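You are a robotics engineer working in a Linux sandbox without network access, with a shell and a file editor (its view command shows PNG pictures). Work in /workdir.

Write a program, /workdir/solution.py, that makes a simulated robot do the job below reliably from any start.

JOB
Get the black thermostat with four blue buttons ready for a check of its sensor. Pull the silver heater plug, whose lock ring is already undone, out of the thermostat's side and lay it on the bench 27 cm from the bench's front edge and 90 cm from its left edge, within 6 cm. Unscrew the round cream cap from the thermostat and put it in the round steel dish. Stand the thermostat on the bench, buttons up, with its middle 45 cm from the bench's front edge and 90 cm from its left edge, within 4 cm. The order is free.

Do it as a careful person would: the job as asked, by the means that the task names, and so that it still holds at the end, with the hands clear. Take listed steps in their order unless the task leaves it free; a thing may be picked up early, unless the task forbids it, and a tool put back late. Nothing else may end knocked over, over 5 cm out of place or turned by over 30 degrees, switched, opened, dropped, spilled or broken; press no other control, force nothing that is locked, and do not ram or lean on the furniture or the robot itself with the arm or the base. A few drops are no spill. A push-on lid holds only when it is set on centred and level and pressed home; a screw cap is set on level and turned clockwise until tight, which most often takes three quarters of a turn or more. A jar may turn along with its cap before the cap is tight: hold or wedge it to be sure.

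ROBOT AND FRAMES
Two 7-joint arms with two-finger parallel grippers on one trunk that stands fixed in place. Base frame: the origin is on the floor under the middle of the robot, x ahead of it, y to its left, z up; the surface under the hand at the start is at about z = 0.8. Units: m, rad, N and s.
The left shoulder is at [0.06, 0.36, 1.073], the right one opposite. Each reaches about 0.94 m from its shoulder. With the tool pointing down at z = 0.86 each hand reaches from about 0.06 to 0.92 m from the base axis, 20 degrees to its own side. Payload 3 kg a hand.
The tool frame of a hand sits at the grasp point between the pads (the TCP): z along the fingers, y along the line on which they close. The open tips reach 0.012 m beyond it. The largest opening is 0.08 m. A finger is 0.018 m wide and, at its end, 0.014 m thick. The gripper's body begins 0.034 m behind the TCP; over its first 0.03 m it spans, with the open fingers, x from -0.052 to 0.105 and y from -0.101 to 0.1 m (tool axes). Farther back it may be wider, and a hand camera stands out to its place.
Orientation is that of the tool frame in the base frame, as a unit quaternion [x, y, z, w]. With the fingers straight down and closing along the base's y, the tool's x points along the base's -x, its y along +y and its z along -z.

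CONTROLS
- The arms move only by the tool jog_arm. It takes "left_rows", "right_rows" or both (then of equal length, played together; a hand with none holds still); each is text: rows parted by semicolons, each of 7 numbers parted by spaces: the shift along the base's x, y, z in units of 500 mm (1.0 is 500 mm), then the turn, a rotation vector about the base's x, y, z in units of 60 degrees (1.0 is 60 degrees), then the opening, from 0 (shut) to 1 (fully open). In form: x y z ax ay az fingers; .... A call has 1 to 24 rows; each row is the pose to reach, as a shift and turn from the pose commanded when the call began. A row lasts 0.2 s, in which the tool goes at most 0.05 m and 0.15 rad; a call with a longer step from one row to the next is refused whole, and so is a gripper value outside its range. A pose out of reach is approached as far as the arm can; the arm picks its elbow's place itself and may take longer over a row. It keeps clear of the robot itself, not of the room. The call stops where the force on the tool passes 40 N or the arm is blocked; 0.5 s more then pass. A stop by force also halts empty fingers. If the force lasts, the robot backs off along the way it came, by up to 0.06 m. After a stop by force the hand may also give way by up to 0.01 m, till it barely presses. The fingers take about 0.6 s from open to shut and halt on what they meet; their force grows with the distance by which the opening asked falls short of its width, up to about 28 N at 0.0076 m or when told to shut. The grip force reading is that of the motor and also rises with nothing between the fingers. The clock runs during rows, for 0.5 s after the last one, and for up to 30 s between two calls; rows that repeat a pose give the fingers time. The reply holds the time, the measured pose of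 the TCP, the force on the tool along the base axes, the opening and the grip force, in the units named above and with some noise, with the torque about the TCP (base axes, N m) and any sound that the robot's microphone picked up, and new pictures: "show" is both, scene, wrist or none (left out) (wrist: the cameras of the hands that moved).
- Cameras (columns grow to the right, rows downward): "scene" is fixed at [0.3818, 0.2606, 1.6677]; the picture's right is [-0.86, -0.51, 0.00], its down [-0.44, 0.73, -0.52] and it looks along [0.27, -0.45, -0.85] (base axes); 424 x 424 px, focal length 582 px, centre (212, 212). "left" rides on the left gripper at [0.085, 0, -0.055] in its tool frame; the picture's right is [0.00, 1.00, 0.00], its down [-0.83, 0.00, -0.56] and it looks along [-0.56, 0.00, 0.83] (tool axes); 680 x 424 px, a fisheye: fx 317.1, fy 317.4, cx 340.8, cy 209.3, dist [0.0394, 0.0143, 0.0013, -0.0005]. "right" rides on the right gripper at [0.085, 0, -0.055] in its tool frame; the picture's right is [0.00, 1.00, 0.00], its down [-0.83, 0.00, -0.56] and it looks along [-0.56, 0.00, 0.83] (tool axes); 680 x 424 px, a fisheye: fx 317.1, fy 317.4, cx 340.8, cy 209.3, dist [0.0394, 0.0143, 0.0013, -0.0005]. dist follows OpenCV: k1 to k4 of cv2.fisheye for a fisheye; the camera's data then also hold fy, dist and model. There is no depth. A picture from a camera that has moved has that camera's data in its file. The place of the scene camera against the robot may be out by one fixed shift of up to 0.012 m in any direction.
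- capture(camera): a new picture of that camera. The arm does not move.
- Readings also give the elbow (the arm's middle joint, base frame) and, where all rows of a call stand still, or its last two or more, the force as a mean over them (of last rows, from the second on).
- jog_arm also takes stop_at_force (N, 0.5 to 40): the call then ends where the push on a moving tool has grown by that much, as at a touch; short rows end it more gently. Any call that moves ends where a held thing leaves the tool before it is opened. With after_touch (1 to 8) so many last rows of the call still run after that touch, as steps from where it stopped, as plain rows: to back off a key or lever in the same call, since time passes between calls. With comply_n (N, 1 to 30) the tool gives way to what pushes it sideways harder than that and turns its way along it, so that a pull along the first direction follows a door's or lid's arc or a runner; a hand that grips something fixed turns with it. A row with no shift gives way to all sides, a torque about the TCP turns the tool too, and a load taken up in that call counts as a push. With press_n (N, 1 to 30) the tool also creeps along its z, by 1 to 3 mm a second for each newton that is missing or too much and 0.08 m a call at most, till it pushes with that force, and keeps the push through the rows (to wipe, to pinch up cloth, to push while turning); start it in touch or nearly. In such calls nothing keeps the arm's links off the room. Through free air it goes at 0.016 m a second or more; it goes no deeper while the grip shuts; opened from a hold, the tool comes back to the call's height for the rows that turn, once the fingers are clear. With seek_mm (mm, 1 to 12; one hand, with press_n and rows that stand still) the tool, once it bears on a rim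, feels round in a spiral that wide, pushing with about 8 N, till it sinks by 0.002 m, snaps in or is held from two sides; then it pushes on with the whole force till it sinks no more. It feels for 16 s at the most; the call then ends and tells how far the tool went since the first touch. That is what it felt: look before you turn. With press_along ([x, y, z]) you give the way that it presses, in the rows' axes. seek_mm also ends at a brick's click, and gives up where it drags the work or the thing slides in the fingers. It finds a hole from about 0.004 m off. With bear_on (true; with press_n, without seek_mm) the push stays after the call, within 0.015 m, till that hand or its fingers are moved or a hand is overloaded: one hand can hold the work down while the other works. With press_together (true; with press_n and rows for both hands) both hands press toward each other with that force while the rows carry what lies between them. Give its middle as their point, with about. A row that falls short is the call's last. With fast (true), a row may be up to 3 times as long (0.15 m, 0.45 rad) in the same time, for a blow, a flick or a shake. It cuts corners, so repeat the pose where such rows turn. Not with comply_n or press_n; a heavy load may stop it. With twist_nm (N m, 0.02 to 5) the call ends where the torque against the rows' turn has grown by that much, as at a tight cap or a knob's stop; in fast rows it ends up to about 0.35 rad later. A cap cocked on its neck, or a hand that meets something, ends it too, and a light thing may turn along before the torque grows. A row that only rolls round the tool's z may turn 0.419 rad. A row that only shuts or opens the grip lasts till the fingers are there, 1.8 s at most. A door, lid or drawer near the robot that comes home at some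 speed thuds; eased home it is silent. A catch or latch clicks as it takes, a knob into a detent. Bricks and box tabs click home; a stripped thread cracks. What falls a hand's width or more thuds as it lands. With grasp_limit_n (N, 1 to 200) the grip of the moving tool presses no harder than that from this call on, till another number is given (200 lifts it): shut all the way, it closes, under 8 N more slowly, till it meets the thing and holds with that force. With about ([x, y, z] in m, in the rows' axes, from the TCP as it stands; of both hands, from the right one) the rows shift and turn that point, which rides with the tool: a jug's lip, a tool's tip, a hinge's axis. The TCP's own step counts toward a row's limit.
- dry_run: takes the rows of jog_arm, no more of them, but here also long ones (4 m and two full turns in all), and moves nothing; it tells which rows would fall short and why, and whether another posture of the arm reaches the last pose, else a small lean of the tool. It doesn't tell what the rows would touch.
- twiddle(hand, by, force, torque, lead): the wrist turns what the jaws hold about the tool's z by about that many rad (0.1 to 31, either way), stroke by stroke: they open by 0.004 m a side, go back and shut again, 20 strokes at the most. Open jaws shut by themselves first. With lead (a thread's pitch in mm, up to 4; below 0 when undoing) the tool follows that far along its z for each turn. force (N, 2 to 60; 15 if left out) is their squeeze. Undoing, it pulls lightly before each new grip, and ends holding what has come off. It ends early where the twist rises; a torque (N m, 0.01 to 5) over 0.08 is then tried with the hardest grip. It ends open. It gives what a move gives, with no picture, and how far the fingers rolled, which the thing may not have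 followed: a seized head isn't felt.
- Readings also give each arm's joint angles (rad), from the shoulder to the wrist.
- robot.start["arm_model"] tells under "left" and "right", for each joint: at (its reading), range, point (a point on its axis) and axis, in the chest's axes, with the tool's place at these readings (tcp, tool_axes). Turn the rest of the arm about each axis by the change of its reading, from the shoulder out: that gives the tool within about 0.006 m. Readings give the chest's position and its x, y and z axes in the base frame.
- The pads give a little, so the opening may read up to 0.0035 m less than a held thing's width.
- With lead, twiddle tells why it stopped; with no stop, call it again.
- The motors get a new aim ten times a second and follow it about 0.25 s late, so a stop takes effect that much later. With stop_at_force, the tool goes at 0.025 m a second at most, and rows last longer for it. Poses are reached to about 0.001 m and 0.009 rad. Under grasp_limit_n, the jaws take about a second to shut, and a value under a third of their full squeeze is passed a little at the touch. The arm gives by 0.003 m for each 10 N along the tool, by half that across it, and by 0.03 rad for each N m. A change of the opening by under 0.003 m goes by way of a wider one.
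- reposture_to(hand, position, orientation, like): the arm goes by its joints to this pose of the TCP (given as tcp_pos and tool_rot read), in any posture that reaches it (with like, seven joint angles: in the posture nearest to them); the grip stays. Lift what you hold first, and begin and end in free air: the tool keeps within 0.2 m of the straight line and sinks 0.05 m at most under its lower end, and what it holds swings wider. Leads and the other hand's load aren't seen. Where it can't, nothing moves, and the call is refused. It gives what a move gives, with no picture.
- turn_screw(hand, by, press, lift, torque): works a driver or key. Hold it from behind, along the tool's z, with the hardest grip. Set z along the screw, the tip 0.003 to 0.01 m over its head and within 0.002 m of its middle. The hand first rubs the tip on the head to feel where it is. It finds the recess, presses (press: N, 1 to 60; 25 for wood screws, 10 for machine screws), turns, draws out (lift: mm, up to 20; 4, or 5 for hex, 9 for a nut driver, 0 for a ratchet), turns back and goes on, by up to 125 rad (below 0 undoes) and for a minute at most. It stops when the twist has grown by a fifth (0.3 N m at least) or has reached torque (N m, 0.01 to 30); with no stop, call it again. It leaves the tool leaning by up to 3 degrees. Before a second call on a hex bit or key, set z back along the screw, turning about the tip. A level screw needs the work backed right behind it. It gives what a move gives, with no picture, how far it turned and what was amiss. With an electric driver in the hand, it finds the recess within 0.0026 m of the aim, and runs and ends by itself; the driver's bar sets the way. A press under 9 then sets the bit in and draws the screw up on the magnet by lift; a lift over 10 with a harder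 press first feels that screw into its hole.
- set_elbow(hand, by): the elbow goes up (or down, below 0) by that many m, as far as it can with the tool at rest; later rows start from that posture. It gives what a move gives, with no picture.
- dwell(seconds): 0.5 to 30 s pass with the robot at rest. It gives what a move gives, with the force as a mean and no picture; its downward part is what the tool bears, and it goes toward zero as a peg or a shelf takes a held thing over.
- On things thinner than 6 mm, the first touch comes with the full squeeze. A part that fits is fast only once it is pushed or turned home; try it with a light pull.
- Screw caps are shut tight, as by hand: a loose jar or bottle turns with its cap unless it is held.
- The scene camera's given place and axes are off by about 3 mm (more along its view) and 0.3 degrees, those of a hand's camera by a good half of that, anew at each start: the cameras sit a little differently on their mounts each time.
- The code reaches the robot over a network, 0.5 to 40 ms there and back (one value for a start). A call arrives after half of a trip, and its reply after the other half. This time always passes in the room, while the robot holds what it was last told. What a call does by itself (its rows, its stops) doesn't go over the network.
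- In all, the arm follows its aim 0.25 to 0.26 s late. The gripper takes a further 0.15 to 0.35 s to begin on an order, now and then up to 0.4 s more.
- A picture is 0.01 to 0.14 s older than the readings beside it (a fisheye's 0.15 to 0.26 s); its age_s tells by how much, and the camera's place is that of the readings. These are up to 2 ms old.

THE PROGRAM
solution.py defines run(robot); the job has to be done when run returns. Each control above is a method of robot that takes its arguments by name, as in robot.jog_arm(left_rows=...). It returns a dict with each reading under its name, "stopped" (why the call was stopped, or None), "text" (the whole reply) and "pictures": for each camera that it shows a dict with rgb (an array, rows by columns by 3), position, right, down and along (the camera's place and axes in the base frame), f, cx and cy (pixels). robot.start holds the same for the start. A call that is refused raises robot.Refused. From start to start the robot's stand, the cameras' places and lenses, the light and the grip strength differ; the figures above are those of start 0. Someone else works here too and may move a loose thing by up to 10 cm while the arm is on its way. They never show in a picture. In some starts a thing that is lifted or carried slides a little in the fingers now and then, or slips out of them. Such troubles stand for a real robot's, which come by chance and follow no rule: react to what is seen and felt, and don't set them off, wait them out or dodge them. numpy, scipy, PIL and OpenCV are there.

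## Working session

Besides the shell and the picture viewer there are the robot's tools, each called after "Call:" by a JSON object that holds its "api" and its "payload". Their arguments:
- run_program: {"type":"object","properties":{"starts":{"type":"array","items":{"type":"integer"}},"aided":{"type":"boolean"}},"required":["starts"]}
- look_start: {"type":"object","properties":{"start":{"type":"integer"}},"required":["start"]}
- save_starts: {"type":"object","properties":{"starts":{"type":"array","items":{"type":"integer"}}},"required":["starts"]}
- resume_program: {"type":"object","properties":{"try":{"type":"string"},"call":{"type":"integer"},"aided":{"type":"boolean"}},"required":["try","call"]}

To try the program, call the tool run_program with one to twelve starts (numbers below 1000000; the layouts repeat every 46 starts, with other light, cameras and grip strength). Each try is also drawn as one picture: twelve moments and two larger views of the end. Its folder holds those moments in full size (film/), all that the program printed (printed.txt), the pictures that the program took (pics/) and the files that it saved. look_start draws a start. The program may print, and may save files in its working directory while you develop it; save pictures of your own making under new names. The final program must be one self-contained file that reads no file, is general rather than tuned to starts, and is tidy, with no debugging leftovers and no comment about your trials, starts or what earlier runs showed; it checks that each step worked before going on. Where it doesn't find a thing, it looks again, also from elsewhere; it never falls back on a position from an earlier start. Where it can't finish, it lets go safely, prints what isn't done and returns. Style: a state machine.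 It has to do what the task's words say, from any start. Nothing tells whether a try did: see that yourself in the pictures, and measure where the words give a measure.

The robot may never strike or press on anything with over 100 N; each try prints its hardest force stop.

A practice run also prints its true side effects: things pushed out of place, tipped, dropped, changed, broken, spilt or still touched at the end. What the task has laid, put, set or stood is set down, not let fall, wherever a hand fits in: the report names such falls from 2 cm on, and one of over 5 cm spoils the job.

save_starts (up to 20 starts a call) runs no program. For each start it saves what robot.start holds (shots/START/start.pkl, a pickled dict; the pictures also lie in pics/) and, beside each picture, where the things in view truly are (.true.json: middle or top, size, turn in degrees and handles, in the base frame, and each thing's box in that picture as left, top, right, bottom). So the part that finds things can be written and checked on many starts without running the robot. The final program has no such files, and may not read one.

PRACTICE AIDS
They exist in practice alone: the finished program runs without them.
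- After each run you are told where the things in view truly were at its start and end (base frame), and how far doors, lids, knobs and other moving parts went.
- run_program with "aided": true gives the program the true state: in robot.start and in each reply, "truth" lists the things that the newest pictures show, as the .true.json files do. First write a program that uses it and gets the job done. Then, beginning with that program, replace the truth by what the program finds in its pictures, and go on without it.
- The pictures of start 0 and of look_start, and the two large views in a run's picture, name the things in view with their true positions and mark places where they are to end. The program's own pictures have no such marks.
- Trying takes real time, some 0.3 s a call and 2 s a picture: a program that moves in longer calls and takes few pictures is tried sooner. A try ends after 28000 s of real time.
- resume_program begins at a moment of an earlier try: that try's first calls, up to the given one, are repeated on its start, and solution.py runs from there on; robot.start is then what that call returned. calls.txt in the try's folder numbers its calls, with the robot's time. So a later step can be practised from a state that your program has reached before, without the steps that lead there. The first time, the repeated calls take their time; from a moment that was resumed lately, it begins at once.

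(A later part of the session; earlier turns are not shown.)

```bash
cd /workdir && wc -l src/*.py dev/harness.py && cat src/a_head.py src/b_case.py
```

```text
  179 src/a_head.py
   62 src/b_case.py
   71 src/c_bench.py
   83 src/d_small.py
  136 src/e_hands.py
  485 src/f_job.py
   60 dev/harness.py
 1076 total
"""Ready the thermostat for a check of its sensor.

The left hand holds the case. The right hand unscrews the cap and puts it in the dish, then
pulls the heater plug and lays it down. Last, the left hand stands the case at its place.

The case's own frame has its origin in the middle of its underside, x along the cap's axis,
y away from the plug's end and z up.
"""
from itertools import chain
from typing import NamedTuple

import cv2
import numpy as np
from scipy.optimize import minimize
from scipy.spatial.transform import Rotation

# The job: distances from the bench's front and left edges.
PLUG_PLACE = (0.27, 0.90)
CASE_PLACE = (0.45, 0.90)

# Sizes of the things. Places on the case are in its own frame; heights are over the bench.
BENCH_Z = 0.8
CASE_HALF = np.array([0.0345, 0.047])
PANEL = np.array([0.0007, -0.0011, 0.056])
CAP_MIDDLE = np.array([0.055, 0.001, 0.029])
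CAP_HALF_HEIGHT = 0.0075
CAP_CIRCLES = ((-0.0075, 0.0235), (-0.0005, 0.0235), (0.0075, 0.011))
NECK_RADIUS = 0.0195
NECK_CIRCLES = ((-0.0205, NECK_RADIUS), (-0.002, NECK_RADIUS))
PLUG_HALF = np.array([0.0145, 0.0065])
DISH_RIM = (0.042, 0.074)
DISH_FLOOR = (0.014, 0.062)

X, Y, Z = np.eye(3)


# ---------------------------------------------------------------- geometry

class Pose(NamedTuple):
    p: np.ndarray
    R: np.ndarray

    def __matmul__(self, other):
        return Pose(self.point(other.p), self.R @ other.R)

    def point(self, local):
        return self.p + np.asarray(local) @ self.R.T

    def inverse(self):
        return Pose(-self.R.T @ self.p, self.R.T)

    def shifted(self, by):
        return Pose(self.p + by, self.R)

    def backed(self, by):
        """The same tool pose, drawn back along the fingers."""
        return self.shifted(-by * self.R[:, 2])

    @property
    def yaw(self):
        return np.degrees(np.arctan2(self.R[1, 0], self.R[0, 0]))


def unit(v):
    return np.asarray(v, float) / np.linalg.norm(v)


def turn(axis, degrees):
    return Rotation.from_rotvec(unit(axis) * np.radians(degrees)).as_matrix()


def axes(z, x):
    """The rotation with this z axis and an x axis as near to x as may be."""
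    z = unit(z)
    x = unit(x - z * np.dot(x, z))
    return np.column_stack([x, np.cross(z, x), z])


def on_bench(xy, yaw=0.0, height=0.0):
    return Pose(np.array([xy[0], xy[1], BENCH_Z + height]), turn(Z, yaw))


def gap(a, b):
    """Distance along the bench."""
    return np.linalg.norm(np.asarray(a)[..., :2] - np.asarray(b)[..., :2], axis=-1)


def off_case(case, points):
    """Distance along the bench from the standing case, its neck included."""
    local = case.inverse().point(points)[..., :2]
    body = np.linalg.norm(np.maximum(np.abs(local) - CASE_HALF, 0), axis=-1)
    neck = np.linalg.norm(np.maximum(np.abs(local - [0.045, 0]) - [0.011, 0.02], 0), axis=-1)
    return np.minimum(body, neck)


def wrapped(degrees, period=360.0):
    return (degrees + period / 2) % period - period / 2


DOWN = axes(-Z, -X)


# ---------------------------------------------------------------- pictures

class Picture:
    """A camera's picture, white-balanced on the grey room, with its projection."""

    def __init__(self, data):
        self.data = data
        self.position = np.asarray(data["position"], float)
        self.R = np.column_stack([data["right"], data["down"], data["along"]])
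        rgb = np.asarray(data["rgb"], np.float32)
        level = rgb.mean(axis=2)
        grey = rgb[(level > 0.6 * np.median(level)) & (rgb.max(axis=2) < 245)] + 1
        cast = np.median(grey / grey.mean(axis=1, keepdims=True), axis=0) if len(grey) else 1
        red, green, blue = np.moveaxis(rgb / cast, 2, 0).astype(np.float32)
        self.light = (red + green + blue) / 3
        self.blue = (blue - red) / (blue + red + 30)
        self.cream = (0.5 * (red + green) - blue) / (0.5 * (red + green) + blue + 30)

    def pixels(self, points):
        """Column and row of base-frame points; far off the picture for those out of view."""
        x, y, z = np.moveaxis((np.asarray(points) - self.position) @ self.R, -1, 0)
        if self.data.get("model") == "fisheye":
            radius = np.maximum(np.hypot(x, y), 1e-9)
            angle = np.arctan2(radius, z)
            scale = angle * np.polyval([*self.data["dist"][::-1], 1], angle ** 2) / radius
            shown = angle < 1.12
        else:
            scale = 1 / np.maximum(z, 1e-9)
            shown = z > 0
        column = self.data["cx"] + self.data["f"] * x * scale
        row = self.data["cy"] + self.data.get("fy", self.data["f"]) * y * scale
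        return np.where(shown, column, -1e3), np.where(shown, row, -1e3)

    def sample(self, layer, points):
        """The layer's values at these points; nan where the picture doesn't show them."""
        return values_at(layer, *self.pixels(points))


def values_at(layer, columns, rows):
    maps = (np.atleast_2d(np.clip(a, -1e3, 1e4)).astype(np.float32) for a in (columns, rows))
    values = cv2.remap(layer, *maps, cv2.INTER_LINEAR, borderValue=float("nan"))
    return values.reshape(np.shape(columns))


def grid(half_x, half_y, pitch):
    """Points of a level patch round the origin; rows run along x, columns along y."""
    xs, ys = (pitch * np.arange(-n, n + 1) for n in (round(half_x / pitch), round(half_y / pitch)))
    x, y = np.meshgrid(xs, ys, indexing="ij")
    return np.stack([x, y, np.zeros_like(x)], axis=-1)


def peak(scores, allowed=True):
    """Index of the highest of the allowed scores."""
    return np.unravel_index(np.where(allowed, scores, -np.inf).argmax(), scores.shape)


def filtered(image, kernel):
    return cv2.filter2D(image.astype(np.float32), -1, kernel.astype(np.float32),
                        borderType=cv2.BORDER_CONSTANT)


def blurred(image, sigma):
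    return cv2.GaussianBlur(image.astype(np.float32), (0, 0), sigma)


def correlation(a, b):
    a, b = a - a.mean(), b - b.mean()
    return float((a * b).sum() / (np.sqrt((a * a).sum() * (b * b).sum()) + 1e-9))


def best_near(score, start, steps):
    """Climb a score from start; steps are the first strides of its arguments."""
    start, steps = np.asarray(start, float), np.asarray(steps, float)
    simplex = np.vstack([np.zeros(len(start)), np.eye(len(start))])
    result = minimize(lambda v: -score(start + v * steps), simplex[0], method="Nelder-Mead",
                      options=dict(initial_simplex=simplex, xatol=0.02, fatol=1e-4))
    return start + result.x * steps, -result.fun


# ---------------------------------------------------------------- finding the thermostat

def panel_pattern(points):
    """1 on the blue display and the four blue buttons, 0 on the dark panel round them."""
    x, y = np.abs(points[..., 0]), np.abs(points[..., 1])
    display = (x < 0.0075) & (y < 0.0155)
    buttons = np.hypot(x - 0.0075, y - 0.0255) < 0.00375
    return (display | buttons).astype(np.float32)


def find_case(picture, around, reach, facing=None):
    """Pose of the thermostat, standing buttons up within reach of a place, or None.

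    The panel looks alike both ways round: the cream neck decides, or, where that is not
    plain to see, the yaw that the case is thought to be facing.
    """
    blue = np.clip(picture.blue / 0.3, 0, 1)
    pitch = 0.0015
    area = on_bench(around, 0, PANEL[2]).point(grid(reach + 0.04, reach + 0.04, pitch))
    view = np.nan_to_num(picture.sample(blue, area))
    patch = grid(0.039, 0.039, pitch)
    rim = len(patch) // 2
    best = (0.0, None, None)
    for yaw in range(-90, 90, 10):
        pattern = blurred(panel_pattern(patch @ turn(Z, yaw)), 0.8)
        match = cv2.matchTemplate(view, pattern, cv2.TM_CCOEFF_NORMED)
        match[cv2.matchTemplate(view, pattern, cv2.TM_CCORR) < 0.2 * pattern.sum()] = 0
        i, j = peak(match)
        if match[i, j] > best[0]:
            best = (match[i, j], area[i + rim, j + rim], yaw)
    if best[0] < 0.6:
        return None

    patch = grid(0.018, 0.036, 0.0005)
    pattern = blurred(panel_pattern(patch), 1.2)

    def fit(v):
        seen = picture.sample(blue, on_bench(v, v[2], PANEL[2]).point(patch))
        return correlation(np.nan_to_num(seen), pattern)

    (x, y, yaw), score = best_near(fit, [*best[1][:2], best[2]], [0.001, 0.001, 3])
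    panel = on_bench((x, y), yaw, PANEL[2])
    buttons = [[a * 0.0075, b * 0.0255, 0] for a in (-1, 1) for b in (-1, 1)]
    lit = picture.sample(blurred(blue, 1), panel.point(buttons)) > 0.15
    if score < 0.7 or lit.sum() < 3:
        return None
    both_ways = [panel @ Pose(np.zeros(3), turn(Z, flip)) @ Pose(-PANEL, np.eye(3))
                 for flip in (0, 180)]
    colours = [neck_colour(picture, case) for case in both_ways]
    if facing is None or abs(colours[0] - colours[1]) > 0.12:
        return both_ways[int(np.argmax(colours))]
    return min(both_ways, key=lambda case: abs(wrapped(case.yaw - facing)))


def neck_colour(picture, case):
    """How cream the picture is where the upper side of the neck would be."""
    along, angle = np.meshgrid(np.linspace(0.039, 0.054, 12), np.radians(np.linspace(-60, 60, 13)))
    tube = np.stack([along, CAP_MIDDLE[1] + NECK_RADIUS * np.sin(angle),
                     CAP_MIDDLE[2] + NECK_RADIUS * np.cos(angle)], axis=-1)
    return float(np.percentile(np.nan_to_num(picture.sample(picture.cream, case.point(tube))), 80))
```

```bash
cd /workdir && cat src/c_bench.py src/d_small.py
```

```text
# ---------------------------------------------------------------- finding the bench and the dish

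def edge_across(pictures, frame, offsets, span):
    """The straight edge in the bench's plane that at least two pictures agree on.

    It runs along the frame's y over span, at one of the offsets along its x. Lines on the floor
    or the walls shift from one picture to the next. Gives the offset and the edge's strength.
    """
    x, y = np.meshgrid(offsets, np.linspace(*span, 60), indexing="ij")
    points = frame.point(np.stack([x, y, np.zeros_like(x)], axis=-1))
    strengths = []
    for picture in pictures:
        level = np.log(picture.sample(picture.light, points) + 10)
        step = np.nan_to_num(level[4:] - level[:-4])
        strengths.append(np.abs(np.median(step, axis=1)))
    agreed = np.sort(strengths, axis=0)[-2]
    agreed = np.convolve(agreed, [0.25, 0.5, 0.25], "same")
    return offsets[agreed.argmax() + 2], agreed.max()


def find_bench(pictures):
    """The bench's front left corner, with x along its left edge, or None."""
    offsets = np.arange(0.15, 0.65, 0.002)
    fronts = {yaw: edge_across(pictures, on_bench((0, 0), yaw), offsets, (0.1, 0.65))
              for yaw in np.arange(-12, 12.1, 0.5)}
    yaw = max(fronts, key=lambda key: fronts[key][1])
    front, front_strength = fronts[yaw]
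    left, left_strength = edge_across(pictures, on_bench((0, 0), yaw + 90),
                                      np.arange(0.6, 1.2, 0.002), (-front - 0.25, -front - 0.02))
    if min(front_strength, left_strength) < 0.04:
        return None
    return on_bench(on_bench((0, 0), yaw).point([front, left, 0]), yaw)


def ring_scores(picture, area, radius):
    """For each point of a level area, how well the picture's edges follow a circle round it."""
    pitch = np.linalg.norm(area[0, 1] - area[0, 0])
    level = np.log(picture.sample(picture.light, area) + 10)
    rows, columns = np.gradient(blurred(level, 0.7) - blurred(level, 1.5))
    slope = np.nan_to_num(rows + 1j * columns)
    edges = slope ** 2 / (np.abs(slope) ** 2 + 0.01 ** 2)
    patch = grid(radius + 3 * pitch, radius + 3 * pitch, pitch)
    spoke = patch[..., 0] + 1j * patch[..., 1]
    ring = np.exp(-0.5 * ((np.abs(spoke) - radius) / pitch) ** 2)
    kernel = ring * np.exp(2j * np.angle(spoke)) / ring.sum()
    return filtered(edges.real, kernel.real) + filtered(edges.imag, kernel.imag)


def find_dish(picture, around, reach):
    """The middle of the round steel dish, on the bench, or None."""
    area = on_bench(around).point(grid(reach + 0.085, reach + 0.085, 0.0015))
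    scores = np.mean([ring_scores(picture, area + height * Z, radius)
                      for height, radius in (DISH_RIM, DISH_FLOOR)], axis=0)
    best = peak(scores, gap(area, around) < reach)
    return area[best] if scores[best] > 0.27 else None


def free_headings(picture, dish, offset):
    """Headings from the dish's middle, first those where a cap at this offset meets least."""
    area = on_bench(dish, 0, DISH_FLOOR[0] + 0.006).point(grid(0.05, 0.05, 0.0007))
    level = np.log(picture.sample(picture.light, area) + 10)
    detail = np.nan_to_num(np.abs(blurred(level, 1) - blurred(level, 3)))
    clutter = np.clip(detail - 0.03, 0, 0.1) * (gap(area, dish) < 0.04)

    def under_cap(heading):
        spot = dish + turn(Z, heading) @ X * offset
        return (clutter * np.clip(1 - gap(area, spot) / 0.04, 0, 1)).sum()

    return sorted(range(0, 360, 5), key=under_cap)


# ---------------------------------------------------------------- finding the cap and the plug

def outline_score(picture, cream, cap, circles):
    """How much creamier the picture is inside the outline of a cap than just outside it.

    The cap's axis is the x of its pose; circles are pairs of a place on that axis and a radius.
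    """
    angles = np.radians(np.arange(0, 360, 7.5))
    rounds = [np.column_stack([0 * angles + along, radius * np.cos(angles), radius * np.sin(angles)])
              for along, radius in circles]
    points = np.column_stack(picture.pixels(cap.point(np.vstack(rounds))))
    outline = points[np.argmax(points @ [np.cos(angles), np.sin(angles)], axis=0)]
    middle = outline.mean(axis=0)
    scales = np.array([0.2, 0.5, 0.75, 0.87, 0.95, 1.05, 1.13, 1.25])[:, None, None]
    seen = np.nan_to_num(values_at(cream, *np.moveaxis(middle + scales * (outline - middle), 2, 0)))
    return float(seen[:5].mean() - seen[5:].mean())


def cream_layer(picture):
    """1 where the picture is cream, 0 where it is grey or a strong yellow or brown."""
    return np.interp(blurred(picture.cream, 0.8), [0.025, 0.055, 0.2, 0.26], [0, 1, 1, 0]).astype(np.float32)


def find_cap_on_neck(picture, case):
    """The middle of the cap, if it sits on the neck at about the place expected, or None."""
    cream = cream_layer(picture)

    def cap(shift):
        return case @ Pose(CAP_MIDDLE + [0, *shift], np.eye(3))

    def best_fit(circles):
        def fit(shift):
            return outline_score(picture, cream, cap(shift), circles)
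        start = max(grid(0.024, 0.024, 0.006).reshape(-1, 3)[:, :2], key=fit)
        return best_near(fit, start, [0.002, 0.002])

    shift, score = best_fit((NECK_CIRCLES[0], *CAP_CIRCLES))
    return cap(shift).p if score > max(0.7, best_fit(NECK_CIRCLES)[1]) else None


def find_loose_cap(picture, around, reach, height=0.0):
    """The middle of the cap, lying flat on a surface at this height, or None."""
    cream = cream_layer(picture)
    area = on_bench(around, 0, height + CAP_HALF_HEIGHT).point(grid(reach + 0.035, reach + 0.035, 0.002))
    distance = gap(grid(0.034, 0.034, 0.002), (0, 0))
    disc, ring = distance < 0.022, (distance > 0.027) & (distance < 0.035)
    scores = filtered(np.nan_to_num(picture.sample(cream, area)), disc / disc.sum() - ring / ring.sum())
    start = area[peak(scores, gap(area, around) < reach)]

    def fit(xy):
        return outline_score(picture, cream, Pose(np.append(xy, start[2]), axes(X, Z)), CAP_CIRCLES)

    xy, score = best_near(fit, start[:2], [0.002, 0.002])
    return np.append(xy, start[2]) if score > 0.7 else None


def glitter(picture, area):
    """1 where a level area, in steps of 1 mm, shows bright and dark specks close together."""
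    level = np.log(picture.sample(picture.light, area) + 10)
    rows, columns = np.gradient(blurred(level, 0.6))
    a, b, c = (blurred(product, 1.5) for product in (rows * rows, rows * columns, columns * columns))
    both_ways = np.sqrt(np.maximum((a + c) / 2 - np.hypot((a - c) / 2, b), 0))
    bright = blurred(level, 2.0) - np.nanmedian(level) > -0.8
    return np.nan_to_num(np.clip(both_ways / 0.06, 0, 1)) * bright


def find_plug(picture, around, reach, case):
    """Pose of a plug that lies on the bench, x along it, or None."""
    area = on_bench(around, 0, PLUG_HALF[1]).point(grid(reach + 0.025, reach + 0.025, 0.001))
    specks = glitter(picture, area)
    allowed = (gap(area, around) < reach) & (off_case(case, area) > 0.005)
    best = (0.0, None)
    for yaw in range(-90, 90, 10):
        local = np.abs(grid(0.025, 0.025, 0.001) @ turn(Z, yaw))[..., :2]
        body = (local < PLUG_HALF).all(axis=-1)
        border = (local < PLUG_HALF + 0.009).all(axis=-1) & (local > PLUG_HALF + 0.003).any(axis=-1)
        scores = filtered(specks, body / body.sum() - border / border.sum())
        at = peak(scores, allowed)
        if scores[at] > best[0]:
            best = (scores[at], Pose(area[at], turn(Z, yaw)))
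    return best[1] if best[0] > 0.5 else None
```

```bash
cd /workdir && cat src/e_hands.py dev/harness.py mk.sh mkx.sh
```

```text
# ---------------------------------------------------------------- moving the hands

SHOULDERS = {"left": np.array([0.06, 0.36]), "right": np.array([0.06, -0.36])}
PARKS = {"left": Pose(np.array([0.45, 0.58, 1.12]), turn(Y, 20) @ DOWN),
         "right": Pose(np.array([0.45, -0.35, 1.12]), turn(Y, 20) @ DOWN)}
CAMERA_AT = np.array([0.085, 0, -0.055])
CAMERA_LEAN = 34.2
FULL_OPENING = 0.08
FULL_GRIP = 200


class Trouble(Exception):
    """A step didn't go as planned."""


def between(start, end, stride, sweep):
    """Poses from start (left out) to end, at most stride metres and sweep radians apart."""
    shift = end.p - start.p
    spin = Rotation.from_matrix(end.R @ start.R.T).as_rotvec()
    count = int(np.ceil(max(np.linalg.norm(shift) / stride, np.linalg.norm(spin) / sweep, 1)))
    return [Pose(start.p + shift * k, Rotation.from_rotvec(spin * k).as_matrix() @ start.R)
            for k in np.arange(1, count + 1) / count]


def view_of(target, heading, lean, distance):
    """Tool pose whose camera looks at a point along a heading, leaning from straight down."""
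    tool = turn(Z, heading) @ turn(Y, CAMERA_LEAN - lean) @ DOWN
    along = turn(Z, heading) @ turn(Y, -lean) @ -Z
    return Pose(np.asarray(target) - along * distance - tool @ CAMERA_AT, tool)


class Hand:
    """One arm with its gripper. The aim is the pose last commanded, jaws the opening asked."""

    def __init__(self, robot, side, readings):
        self.robot, self.side, self.readings = robot, side, readings
        self.aim = self.pose
        self.jaws = 0.0 if self.read("grasp_force") > 5 else self.opening

    def read(self, name):
        return self.readings[f"{self.side}_{name}"]

    @property
    def pose(self):
        return Pose(np.array(self.read("tcp_pos")),
                    Rotation.from_quat(self.read("tool_rot")).as_matrix())

    @property
    def opening(self):
        return self.read("opening")

    @property
    def force(self):
        """The force on the tool, as a mean where the last call gave one."""
        return np.array(self.readings.get(f"{self.side}_mean force", self.read("force")))

    def holds(self, widths):
        return self.jaws == 0 and widths[0] < self.opening < widths[1]

    def bearing(self, place):
        """The heading from the shoulder to a place."""
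        x, y = np.asarray(place)[:2] - SHOULDERS[self.side]
        return np.degrees(np.arctan2(y, x))

    def rows(self, poses):
        steps = [[*(pose.p - self.aim.p) / 0.5,
                  *Rotation.from_matrix(pose.R @ self.aim.R.T).as_rotvec() / (np.pi / 3),
                  min(1.0, self.jaws / FULL_OPENING)] for pose in poses]
        return {f"{self.side}_rows": "; ".join(" ".join(f"{v:.5f}" for v in step) for step in steps)}

    def reaches(self, goal):
        rows = self.rows(between(self.aim, goal, 0.2, 0.4))
        return "fall short" not in self.robot.dry_run(**rows)["text"]

    def play(self, poses, **options):
        """Run one call of rows. False if it was stopped or fell short."""
        reply = self.robot.jog_arm(**self.rows(poses), **options)
        self.readings.pop(f"{self.side}_mean force", None)
        self.readings.update(reply)
        arrived = not reply["stopped"] and np.linalg.norm(poses[-1].p - self.pose.p) < 0.02
        self.aim = poses[-1] if arrived else self.pose
        return arrived

    def try_move(self, goal, jaws=None, stride=0.04, sweep=0.125, settle=0, **options):
        """Go straight to a pose and stand there for settle rows. False if it didn't get there."""
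        self.jaws = self.jaws if jaws is None else jaws
        poses = between(self.aim, goal, stride, sweep) + [goal] * settle
        return all(self.play(poses[k:k + 24], **options) for k in range(0, len(poses), 24))

    def move(self, goal, **options):
        if not self.try_move(goal, **options):
            why = (self.readings["stopped"] or "it fell short").split(";")[0]
            raise Trouble(f"the {self.side} hand didn't get there: {why}")

    def pause_at(self, goal, **options):
        """Come to rest in free air; the next moves count from where the tool really is."""
        self.move(goal, settle=3, **options)
        self.aim = self.pose

    def look_from(self, goal, **options):
        self.pause_at(goal, **options)
        return Picture(self.robot.capture(camera=self.side)["pictures"][self.side])

    def views(self, place):
        """Pictures of a place on the bench: from close by, then from other sides and higher up."""
        for distance in (0.21, 0.38):
            for swing, lean in ((0, 25), (0, 48), (50, 30), (-50, 30)):
                pose = view_of(on_bench(place).p, self.bearing(place) + swing, lean, distance)
                if self.reaches(pose):
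                    yield self.look_from(pose, jaws=FULL_OPENING)

    def rise(self, height):
        """Go straight up to a height over the bench, if lower."""
        if self.aim.p[2] < BENCH_Z + height:
            self.move(on_bench(self.aim.p, 0, height)._replace(R=self.aim.R))

    def lower(self, height, force):
        """Go straight down until something is felt, or to a height over the bench."""
        self.try_move(on_bench(self.aim.p, 0, height)._replace(R=self.aim.R), stop_at_force=force)

    def shut(self, force=FULL_GRIP):
        self.jaws = 0.0
        self.play([self.aim], grasp_limit_n=force)

    def let_go(self, room=0.014):
        self.jaws = min(FULL_OPENING, self.opening + room)
        self.play([self.aim])

    def park(self):
        """Draw the open hand back, up and out of the way."""
        if self.aim.p[2] < BENCH_Z + 0.15:
            self.try_move(self.aim.backed(0.11))
        self.rise(0.19)
        self.move(PARKS[self.side], jaws=FULL_OPENING)


# ---- development harness
import pickle, sys, traceback
np.set_printoptions(precision=4, suppress=True, linewidth=200)
_log = open('log.txt', 'w')
def log(*a): _print(*a, file=_log, flush=True)
_print = print
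def print(*a, **k):
    _print(*a, **k)
    if 'file' not in k: _print('PRINT', *a, file=_log, flush=True)
class Spy:
    def __init__(s, robot):
        s.r = robot; s.start = robot.start; s.Refused = robot.Refused; s.n = 0; s.truth = {}; s.seen = {}; s.t = 0; s.last = dict(robot.start); s.pic = ''
        s.watch(robot.start)
    def watch(s, r):
        s.t = r.get('time', s.t); s.last.update(r)
        for t in r.get('truth') or []:
            s.truth[t['name']] = t
            n = t['name']
            if n in ('thermostat', 'steel parts dish', 'sensor cap', 'heater plug') and (n not in s.seen or np.linalg.norm(np.array(t['centre']) - s.seen[n]) > 0.004):
                s.seen[n] = np.array(t['centre']); log('      TRUE', s.t, n, t['centre'], t['yaw'], t['tilt'])
    def __getattr__(s, name):
        f = getattr(s.r, name)
        def call(**kw):
            r = f(**kw); s.n += 1; s.watch(r)
            st = [x.name for x in traceback.extract_stack() if x.name in Job.__dict__ and x.name != 'run'] or ['x']
            if r.get('stopped'): log('   STOP', s.n, s.t, '/'.join(st), r['stopped'][:110])
            for line in r.get('text', '').split('\n'):
                if 'sound' in line or 'heard' in line: log('   SOUND', s.n, s.t, line[:150])
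            if name == 'dry_run' and 'fall short' in r['text']: log('   SHORT', s.n, '/'.join(st))
            if name == 'jog_arm':
                h = 'left' if 'left_rows' in kw else 'right'
                log(f"  .{s.n} {s.t} {'/'.join(st)} {h[0]} p={r[h+'_tcp_pos']} F={r.get(h+'_mean force', r[h+'_force'])} o={r['left_opening']},{r['right_opening']}")
            if name == 'capture':
                c = kw['camera']; p = dict(r['pictures'][c]); l = s.last; s.pic = f"p{s.n:03d}_{st[0]}_{c}"
                pickle.dump(dict(p, truth=list(s.truth.values()), fresh=[t['name'] for t in r.get('truth') or []],
                                 hands={h: (l.get(h + '_tcp_pos'), l.get(h + '_tool_rot'), l.get(h + '_opening')) for h in ('left', 'right')}),
                            open(s.pic + '.pkl', 'wb'))
            return r
        return call
_THING = dict(find_case='thermostat', find_dish='steel parts dish', find_cap_on_neck='sensor cap', find_loose_cap='sensor cap', find_plug='heater plug')
def _wrap(name):
    f = globals()[name]
    def g(*a, **k):
        r = f(*a, **k); t = SPY[0].truth.get(_THING.get(name))
        p = r.p if isinstance(r, Pose) else r
        err = np.round(1000 * (p - t['centre']))[:3 if 'neck' in name else 2] if t and r is not None else ''
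        log('  ', name, SPY[0].pic, p, round(float(r.yaw), 1) if isinstance(r, Pose) else '', 'err', err)
        return r
    globals()[name] = g
for _n in [n for n in globals() if n.startswith('find_')]: _wrap(_n)
_run = run
SPY = []
MOST_STEPS = 45
def run(robot):
    SPY[:] = [Spy(robot)]
    try: _run(SPY[0])
    except Exception:
        log(traceback.format_exc()); print(traceback.format_exc()[-400:])
#!/bin/bash
cd /workdir; cat src/[a-z]_*.py > solution.py
[ "$1" = dev ] && cat dev/harness.py >> solution.py
python -m py_compile solution.py
#!/bin/bash
cd /workdir; cat src/[a-z]_*.py > solution.py; cat "$1" >> solution.py; cat dev/harness.py >> solution.py
python -m py_compile solution.py
```

```bash
cd /workdir && cat src/f_job.py
```

```text
# ---------------------------------------------------------------- the job

MOST_STEPS = 120
CASE_WIDTHS = (0.064, 0.075)
CAP_WIDTHS = (0.0415, 0.051)
PLUG_WIDTHS = (0.009, 0.021)
CAP_JAWS = 0.06
PLUG_JAWS = 0.032

SURVEY = [Pose(np.array(p), turn(Y, 20) @ DOWN)
          for p in ([0.45, 0.40, 1.12], [0.50, 0.72, 1.10], [0.44, 0.86, 1.15],
                    [0.38, 0.65, 1.20], [0.40, 0.25, 1.20])]
IN_FRONT = (0.62, 0.08)

# The left hand takes the case by its free end, leaning away from the cap and the buttons.
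# It carries it just over the bench, so that it pushes a lead aside rather than lands on it.
CASE_GRIP = Pose(np.array([0, 0.040, 0.044]), turn(X, -28) @ axes(-Z, Y))
HOVER = 0.002

# For unscrewing, the case is tipped up on its edge where both arms reach it well.
WORK_PLACE = (0.643, 0.018)
WORK_YAW = -68
WORK_TILT = 38
STROKE = (-5, 60)
FEWEST_STROKES, MOST_STROKES = 9, 40

# The cap goes into the dish edge first and swings flat there, which frees it from the pads.
CAP_LEAN = 30
CAP_OFFSET = 0.037

# The plug is pulled with the case between the two places, where the leads lie slack.
PULL_PLACE = (0.36, 0.85)
PLUG_GRIP = Pose(np.array([-0.006, -0.067, 0.034]), turn(X, 15) @ axes(-Z, -Y))
PLUG_PULL = 0.028
FINAL_YAW = 20

LOWEST_GRIP = 0.0145


def tipped(case, tilt):
    """The case tipped up on the bottom edge that lies opposite the cap."""
    edge = Pose(-CASE_HALF[0] * X, np.eye(3))
    return case @ Pose(edge.p, turn(Y, -tilt)) @ edge.inverse()


def leaning(heading, lean):
    """The tool pointing down, its camera toward a heading and its wrist leaning away from it."""
    return turn(Z, heading) @ turn(Y, -lean) @ axes(-Z, X)


def first_found(results):
    return next((result for result in results if result is not None), None)


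class Job:
    """Each state is a method that returns the next one, or None at the end.

    The cap is "on", "held", "loose" or "done"; the plug is "in", "held", "loose" or "done".
    """

    def __init__(self, robot):
        self.robot = robot
        readings = dict(robot.start)
        self.left, self.right = (Hand(robot, side, readings) for side in ("left", "right"))
        self.bench = self.dish = self.case = self.cap = self.plug = None
        self.cap_is, self.plug_is, self.case_stands = "on", "in", False
        self.carrier = self.right
        self.case_width = None
        self.strokes = 0
        self.cap_lean = CAP_LEAN

    def run(self):
        state = self.decide
        for _ in range(MOST_STEPS):
            try:
                state = state()
            except (Trouble, self.robot.Refused) as trouble:
                print(f"{state.__name__}: {trouble}")
                state = self.recover
            if state is None:
                return
        self.give_up()

    def decide(self):
        if self.bench is None or self.dish is None:
            return self.survey
        if self.cap_is == "held":
            return self.put_cap
        if self.cap_is == "loose":
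            return self.check_cap
        if self.plug_is == "held":
            return self.lay_plug
        if self.cap_is == "on" or self.plug_is == "in" or not self.case_stands:
            return self.grip_case
        if self.plug_is == "loose":
            return self.check_plug
        return self.check_case

    def recover(self):
        """Take stock; set the case down and park each hand that isn't carrying anything."""
        if self.cap_is == "held" and not self.carrier.holds(CAP_WIDTHS):
            self.cap_is, self.cap = "loose", self.carrier.pose.p
        if self.plug_is == "held" and not self.right.holds(PLUG_WIDTHS):
            self.plug_is, self.plug = "loose", self.right.pose.p
        for hand in (self.right, self.left):
            if not self.carries(hand):
                self.clear(hand)
        return self.decide

    def give_up(self):
        for hand in (self.right, self.left):
            try:
                if self.carries(hand):
                    hand.lower(LOWEST_GRIP, 4)
                self.clear(hand)
            except (Trouble, self.robot.Refused) as trouble:
                print(f"give_up: {trouble}")
        parts = {"the cap into the dish": self.cap_is == "done",
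                 "the plug to its place": self.plug_is == "done",
                 "the thermostat to its place": self.case_stands}
        print("Not done:", "; ".join(part for part in parts if not parts[part]) or "the last check")

    def carries(self, hand):
        return (self.cap_is == "held" and hand is self.carrier
                or self.plug_is == "held" and hand is self.right)

    def clear(self, hand):
        if hand is self.left and hand.holds(CASE_WIDTHS):
            self.set_case_down()
        if hand.jaws == 0:
            hand.let_go()
        hand.park()

    def place(self, distances):
        """The point at these distances from the bench's front and left edges."""
        return self.bench.point([distances[0], -distances[1], 0])

    def scene(self):
        return Picture(self.robot.capture(camera="scene")["pictures"]["scene"])

    def survey(self):
        self.right.park()
        pictures = []
        for pose in SURVEY:
            pictures.append(self.left.look_from(pose, jaws=FULL_OPENING))
            if self.dish is None:
                self.dish = find_dish(pictures[-1], IN_FRONT, 0.38)
            if self.bench is None and len(pictures) >= 3:
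                self.bench = find_bench(pictures)
            if self.bench is not None and self.dish is not None:
                return self.decide
        raise Trouble("the bench's edges or the dish can't be made out")

    # ------------------------------------------------------------ the thermostat

    def spot_case(self):
        """Find the case roughly: with the fixed camera, or else with the left hand's."""
        facing, last = (self.case.yaw, self.case.p) if self.case else (None, IN_FRONT)
        case = first_found(find_case(picture, IN_FRONT, 0.4, facing)
                           for picture in chain([self.scene()], self.left.views(last)))
        if case is None:
            raise Trouble("the thermostat isn't to be seen standing buttons up")
        self.case = case

    def measure_case(self):
        """Two looks a quarter turn apart, between which the camera's own offset cancels."""
        case = self.case
        pairs = [[view_of(case.point(PANEL), case.yaw + heading, lean, 0.2) for heading in (0, -90)]
                 for lean in (27, 48)]
        poses = pairs[0] if all(map(self.left.reaches, pairs[0])) else pairs[1]
        a, b = (find_case(self.left.look_from(pose, jaws=FULL_OPENING), case.p, 0.05, case.yaw)
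                for pose in poses)
        if a is None or b is None or gap(a.p, b.p) > 0.012 or gap(a.p, case.p) > 0.025:
            raise Trouble("the thermostat isn't where it was first seen")
        offset = np.linalg.solve(np.eye(2) - turn(Z, -90)[:2, :2], (a.p - b.p)[:2])
        self.case = on_bench(a.p[:2] - offset, b.yaw)

    def grip_case(self):
        left, self.case_stands = self.left, False
        self.spot_case()
        self.measure_case()
        grip = self.case @ CASE_GRIP
        picture = left.look_from(grip.shifted(0.075 * Z + 0.01 * self.case.R[:, 1]))
        seen = find_case(picture, self.case.p, 0.03, self.case.yaw)
        if seen is None or gap(seen.p, self.case.p) > 0.011 or abs(wrapped(seen.yaw - self.case.yaw)) > 4:
            raise Trouble("the thermostat isn't where it was measured")
        left.move(grip.backed(0.03))
        left.move(grip, stop_at_force=6, settle=1)
        left.shut()
        self.case_width = left.opening
        if not left.holds(CASE_WIDTHS):
            raise Trouble("the thermostat isn't between the fingers")
        if self.cap_is == "on":
            return self.present_cap
        if self.plug_is != "in":
            return self.stand_case
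        handy = (gap(self.case.p, self.place(PULL_PLACE)) < 0.03
                 and abs(wrapped(self.case.yaw - self.bench.yaw)) < 15)
        return self.pull_plug if handy else self.bring_case

    def held_case(self):
        """Where the case in the left hand would stand on the bench, and how far it is tipped."""
        held = self.left.aim @ CASE_GRIP.inverse()
        tilt = np.degrees(np.arcsin(held.R[2, 0]))
        level = tipped(held, -tilt)
        return on_bench(level.p, level.yaw), tilt

    def carry_case(self, case, tilt=0.0):
        """Bring the held case to a place and a tilt, its lowest edge just over the bench."""
        start, start_tilt = self.held_case()
        ways = between(start, case, 0.015, 0.1)
        tilts = np.linspace(start_tilt, tilt, int(abs(tilt - start_tilt) / 6) + 2)
        stages = [(start, part) for part in tilts if start_tilt > tilt or part == start_tilt]
        stages += [(way, min(tilt, start_tilt)) for way in ways]
        stages += [(case, part) for part in tilts if start_tilt < tilt]
        poses = [tipped(pose.shifted(HOVER * Z), part) @ CASE_GRIP for pose, part in stages]
        arrived = all(self.left.play(poses[k:k + 24]) for k in range(0, len(poses), 24))
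        self.case = self.held_case()[0]
        if not arrived or not self.left.holds(CASE_WIDTHS):
            raise Trouble("the thermostat didn't come along")

    def check_hold(self):
        if abs(self.left.opening - self.case_width) > 0.0008:
            raise Trouble("the thermostat has turned in the fingers")

    def set_case_down(self):
        case, tilt = self.held_case()
        if tilt > 25 and self.strokes >= FEWEST_STROKES - 1 and self.cap_is != "held":
            # The cap may have fallen under the raised side.
            case = case @ Pose(-0.06 * X, np.eye(3))
            self.carry_case(case, 25)
        if tilt > 3:
            self.carry_case(case)
        self.left.lower(CASE_GRIP.p[2] - 0.002, 5)
        self.left.let_go()

    def bring_case(self):
        self.carry_case(on_bench(self.place(PULL_PLACE), self.bench.yaw))
        self.clear(self.left)
        return self.decide

    def stand_case(self):
        self.carry_case(on_bench(self.place(CASE_PLACE), self.bench.yaw + FINAL_YAW))
        self.clear(self.left)
        self.case_stands = True
        return self.decide

    def check_case(self):
        self.spot_case()
        if gap(self.case.p, self.place(CASE_PLACE)) > 0.025:
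            self.case_stands, self.plug_is = False, "loose"
            raise Trouble("the thermostat isn't at its place")
        self.left.park()
        print("Done: the cap is in the dish; the plug and the thermostat are at their places.")

    # ------------------------------------------------------------ the cap

    def present_cap(self):
        y = np.clip(self.dish[1] - 0.18, WORK_PLACE[1] - 0.07, WORK_PLACE[1])
        self.carry_case(on_bench((WORK_PLACE[0], y), WORK_YAW), WORK_TILT)
        self.check_hold()
        return self.unscrew

    def unscrew(self):
        right, case = self.right, self.left.aim @ CASE_GRIP.inverse()
        axis, middle = case.R[:, 0], case.point(CAP_MIDDLE)

        def on_axis(out, roll):
            return Pose(middle + axis * out, case.R @ turn(X, roll) @ axes(-X, -Y))

        right.move(on_axis(0.145, 0))
        seen = find_cap_on_neck(right.look_from(on_axis(0.065, STROKE[0]), jaws=CAP_JAWS), case)
        if seen is None and self.strokes >= FEWEST_STROKES - 1:
            self.cap_is, self.cap = "loose", middle
        if seen is None or np.linalg.norm(seen - middle) > 0.01:
            raise Trouble("the cap isn't where the left hand should be holding it")
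        middle = seen
        right.move(on_axis(0.02, STROKE[0]))
        right.move(on_axis(0, STROKE[0]), stop_at_force=6, settle=1)
        while True:
            right.shut()
            self.check_hold()
            if not right.holds(CAP_WIDTHS):
                raise Trouble("the cap isn't between the fingers")
            right.move(on_axis(0, STROKE[1]), sweep=0.3 if self.strokes else 0.125, settle=3, twist_nm=1.6)
            self.strokes += 1
            sideways = right.force - axis * (right.force @ axis)
            if self.strokes >= FEWEST_STROKES and self.rock_off(on_axis(0, STROKE[1])):
                break
            if self.strokes >= MOST_STROKES:
                return self.give_up
            if np.linalg.norm(sideways) > 1.5:
                middle = middle + 0.0003 * sideways
            right.let_go()
            right.move(on_axis(0, STROKE[0]), sweep=0.3, settle=1)
        self.cap_is, self.carrier = "held", right
        right.move(on_axis(0.05, STROKE[1]), stride=0.02)
        for aside in ([-0.02, -0.15, 0.11], [-0.09, -0.14, 0.04]):
            right.move(Pose(self.case.p + aside, leaning(220, 0)))
        if not right.holds(CAP_WIDTHS):
            raise Trouble("the cap has left the fingers")
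        return self.bring_case

    def rock_off(self, seat):
        """Past its thread the cap still clings to the neck: rock it under a light pull."""
        right = self.right
        for pull in (0.008, 0.012, 0.016):
            drawn = seat.backed(pull)
            right.play([Pose(drawn.p, drawn.R @ turn(X, 6 * side))
                        for side in (0, 1, 1, 0, -1, -1, 0, 1, 1, 0, -1, -1, 0, 0, 0, 0)])
            if not right.holds(CAP_WIDTHS):
                raise Trouble("the fingers have come off the cap")
            if right.force @ seat.R[:, 2] < 2:
                return True
        right.move(seat, settle=1)
        return False

    def look_into_dish(self, hand):
        """Find the dish anew; gives a picture from straight above it."""
        hand.rise(0.07)
        for height, reach in ((0.075, 0.13), (0.075, 0.13), (0.2, 0.25), (0.075, 0.13), (0.3, 0.4)):
            poses = [Pose(self.dish + turn(Z, heading) @ [-0.056, 0, height], leaning(heading, CAP_LEAN))
                     for heading in (135, 100, 170, 70)]
            pose = next(filter(hand.reaches, poses), None)
            if pose is None:
                return None
            picture = hand.look_from(pose)
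            seen = find_dish(picture, self.dish, reach)
            if seen is not None:
                moved, self.dish = gap(seen, self.dish), seen
                if moved < 0.02 and height < 0.1:
                    return picture
        raise Trouble("the dish isn't where it was")

    def put_cap(self):
        hand = self.carrier
        picture = self.look_into_dish(hand)
        headings = free_headings(picture, self.dish, CAP_OFFSET) if picture else []
        spots = (Pose(self.dish + turn(Z, heading) @ [CAP_OFFSET - 0.004, 0, 0.07],
                      leaning(heading, self.cap_lean)) for heading in headings)
        spot = next(filter(hand.reaches, spots), None)
        if spot is None:
            return self.pass_cap
        seen = find_dish(hand.look_from(spot), self.dish, 0.13)
        if seen is None or gap(seen, self.dish) > 0.01:
            raise Trouble("the dish isn't where it was measured")
        if not hand.holds(CAP_WIDTHS):
            raise Trouble("the cap has left the fingers")
        hand.shut(10)
        hand.move(spot.shifted(seen - self.dish - 0.025 * Z))
        self.dish = seen
        hand.lower(DISH_FLOOR[0] + LOWEST_GRIP, 5)
        self.cap_is, self.cap = "loose", self.dish
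        hand.let_go(0.007)
        hand.rise(0.08)
        return self.check_cap

    def pass_cap(self):
        """Lay the cap on the bench for the other hand, which reaches the dish."""
        hand = self.carrier
        hand.move(Pose(self.place((PLUG_PLACE[0] - 0.1, PLUG_PLACE[1])) + 0.06 * Z,
                       leaning(135, self.cap_lean)))
        hand.shut(10)
        hand.lower(LOWEST_GRIP, 5)
        self.cap_is, self.cap = "loose", hand.pose.p
        self.clear(hand)
        self.carrier = self.left if hand is self.right else self.right
        return self.check_cap

    def check_cap(self):
        """See where the cap has got to."""
        hand = self.carrier
        hand.shut(10)
        if hand.holds(CAP_WIDTHS):
            self.cap_is, self.cap_lean = "held", CAP_LEAN - self.cap_lean
            raise Trouble("the cap clings to a finger")
        for picture in hand.views(self.cap):
            dish = find_dish(picture, self.dish, 0.13)
            if dish is not None and find_loose_cap(picture, dish, 0.05, DISH_FLOOR[0]) is not None:
                self.cap_is = "done"
                hand.park()
                return self.decide
            cap = find_loose_cap(picture, self.cap, 0.35)
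            if cap is not None and gap(cap, self.dish if dish is None else dish) > DISH_RIM[1]:
                self.cap = cap
                return self.fetch_cap
        self.cap_is = "on"
        raise Trouble("the cap isn't to be seen in the dish or on the bench")

    def fetch_cap(self):
        self.pick_up(self.carrier, self.cap, range(0, 360, 15), CAP_JAWS + 0.006, CAP_WIDTHS,
                     lambda picture: find_loose_cap(picture, self.cap, 0.03))
        self.cap_is, self.cap_lean = "held", CAP_LEAN
        return self.put_cap

    def room_for(self, grip, jaws):
        """How far the fingers and the gripper's body stay from the case and the dish."""
        fingers = [[x, side * (jaws / 2 + y), 0.012]
                   for x in (-0.009, 0.009) for y in (0, 0.016) for side in (-1, 1)]
        body = [[x, y, -0.034] for x in (-0.02, 0.02) for y in np.linspace(-0.1, 0.1, 11)]
        points = grip.point(fingers + body + [[-0.052, -0.02, -0.034], [-0.052, 0.02, -0.034]])
        heights = points[:, 2] - BENCH_Z
        return min(np.maximum(off_case(self.case, points), heights - PANEL[2]).min(),
                   np.maximum(gap(points, self.dish) - DISH_RIM[1], heights - DISH_RIM[0]).min(), 0.02)

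    def pick_up(self, hand, place, headings, jaws, widths, find):
        """Take a small thing from the bench; find tells where it is in a last picture."""
        grips = [Pose(on_bench(place, 0, LOWEST_GRIP).p, leaning(heading, 0)) for heading in headings]
        grips.sort(key=lambda grip: (-round(self.room_for(grip, jaws), 3),
                                     abs(wrapped(grip.yaw - hand.bearing(place) - 180))))
        grip = next(filter(hand.reaches, grips), None)
        if grip is None or self.room_for(grip, jaws) < 0.002:
            raise Trouble(f"the {hand.side} hand can't get at it")
        hand.move(grip.backed(0.11), jaws=jaws)
        seen = find(hand.look_from(grip.backed(0.07)))
        if seen is None:
            raise Trouble("it isn't where it was first seen")
        hand.move(Pose(on_bench(seen, 0, 0.035).p, grip.R))
        hand.lower(LOWEST_GRIP, 5)
        hand.shut(14)
        if not hand.holds(widths):
            raise Trouble("it isn't between the fingers")
        hand.rise(0.03)

    # ------------------------------------------------------------ the plug

    def pull_plug(self):
        right, case = self.right, self.case
        grip = case @ PLUG_GRIP
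        right.move(grip.backed(0.15), jaws=PLUG_JAWS)
        right.pause_at(grip.backed(0.03))
        right.move(grip, stop_at_force=6, settle=1)
        right.shut()
        self.plug_is, self.plug = "loose", grip.p
        if not right.holds(PLUG_WIDTHS):
            raise Trouble("the plug isn't between the fingers")
        right.move(grip.shifted(case.R @ [0, -PLUG_PULL, 0]), stride=0.004, settle=3)
        if not right.holds(PLUG_WIDTHS):
            raise Trouble("the plug has left the fingers")
        if np.linalg.norm(right.force) > 6:
            self.plug_is = "in"
            right.move(grip, stride=0.01)
            raise Trouble("the plug doesn't come")
        self.plug_is = "held"
        right.move(Pose(grip.p + case.R @ [-0.07, -0.035, -0.005], grip.R), stride=0.025)
        right.move(Pose(right.aim.p, turn(Z, -50) @ grip.R))
        return self.lay_plug

    def lay_plug(self):
        right = self.right
        right.move(Pose(self.place(PLUG_PLACE) + 0.028 * Z, right.aim.R), stride=0.025)
        if not right.holds(PLUG_WIDTHS):
            raise Trouble("the plug has left the fingers")
        right.lower(LOWEST_GRIP - 0.002, 4)
        self.plug_is, self.plug = "loose", right.pose.p
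        right.let_go(0.018)
        right.park()
        return self.stand_case if self.left.holds(CASE_WIDTHS) else self.decide

    def check_plug(self):
        """See where the plug has got to: first where it was let go, then farther off."""
        plug = first_found(find_plug(picture, self.plug, reach, self.case)
                           for picture in self.right.views(self.plug) for reach in (0.05, 0.14))
        if plug is None:
            self.plug_is = "in"
            raise Trouble("the plug isn't to be seen on the bench")
        if gap(plug.p, self.place(PLUG_PLACE)) < 0.04:
            self.plug_is = "done"
            self.right.park()
            return self.decide

        def find(picture):
            seen = find_plug(picture, plug.p, 0.02, self.case)
            return seen and seen.p

        self.plug = plug.p
        self.pick_up(self.right, plug.p, (plug.yaw, plug.yaw + 180), PLUG_JAWS + 0.008, PLUG_WIDTHS, find)
        self.plug_is = "held"
        return self.lay_plug


def run(robot):
    Job(robot).run()
```

```bash
cd /workdir && ./mk.sh dev && ls runs | tail -3
```

```text
028_start0
029_start0
030_start1
```

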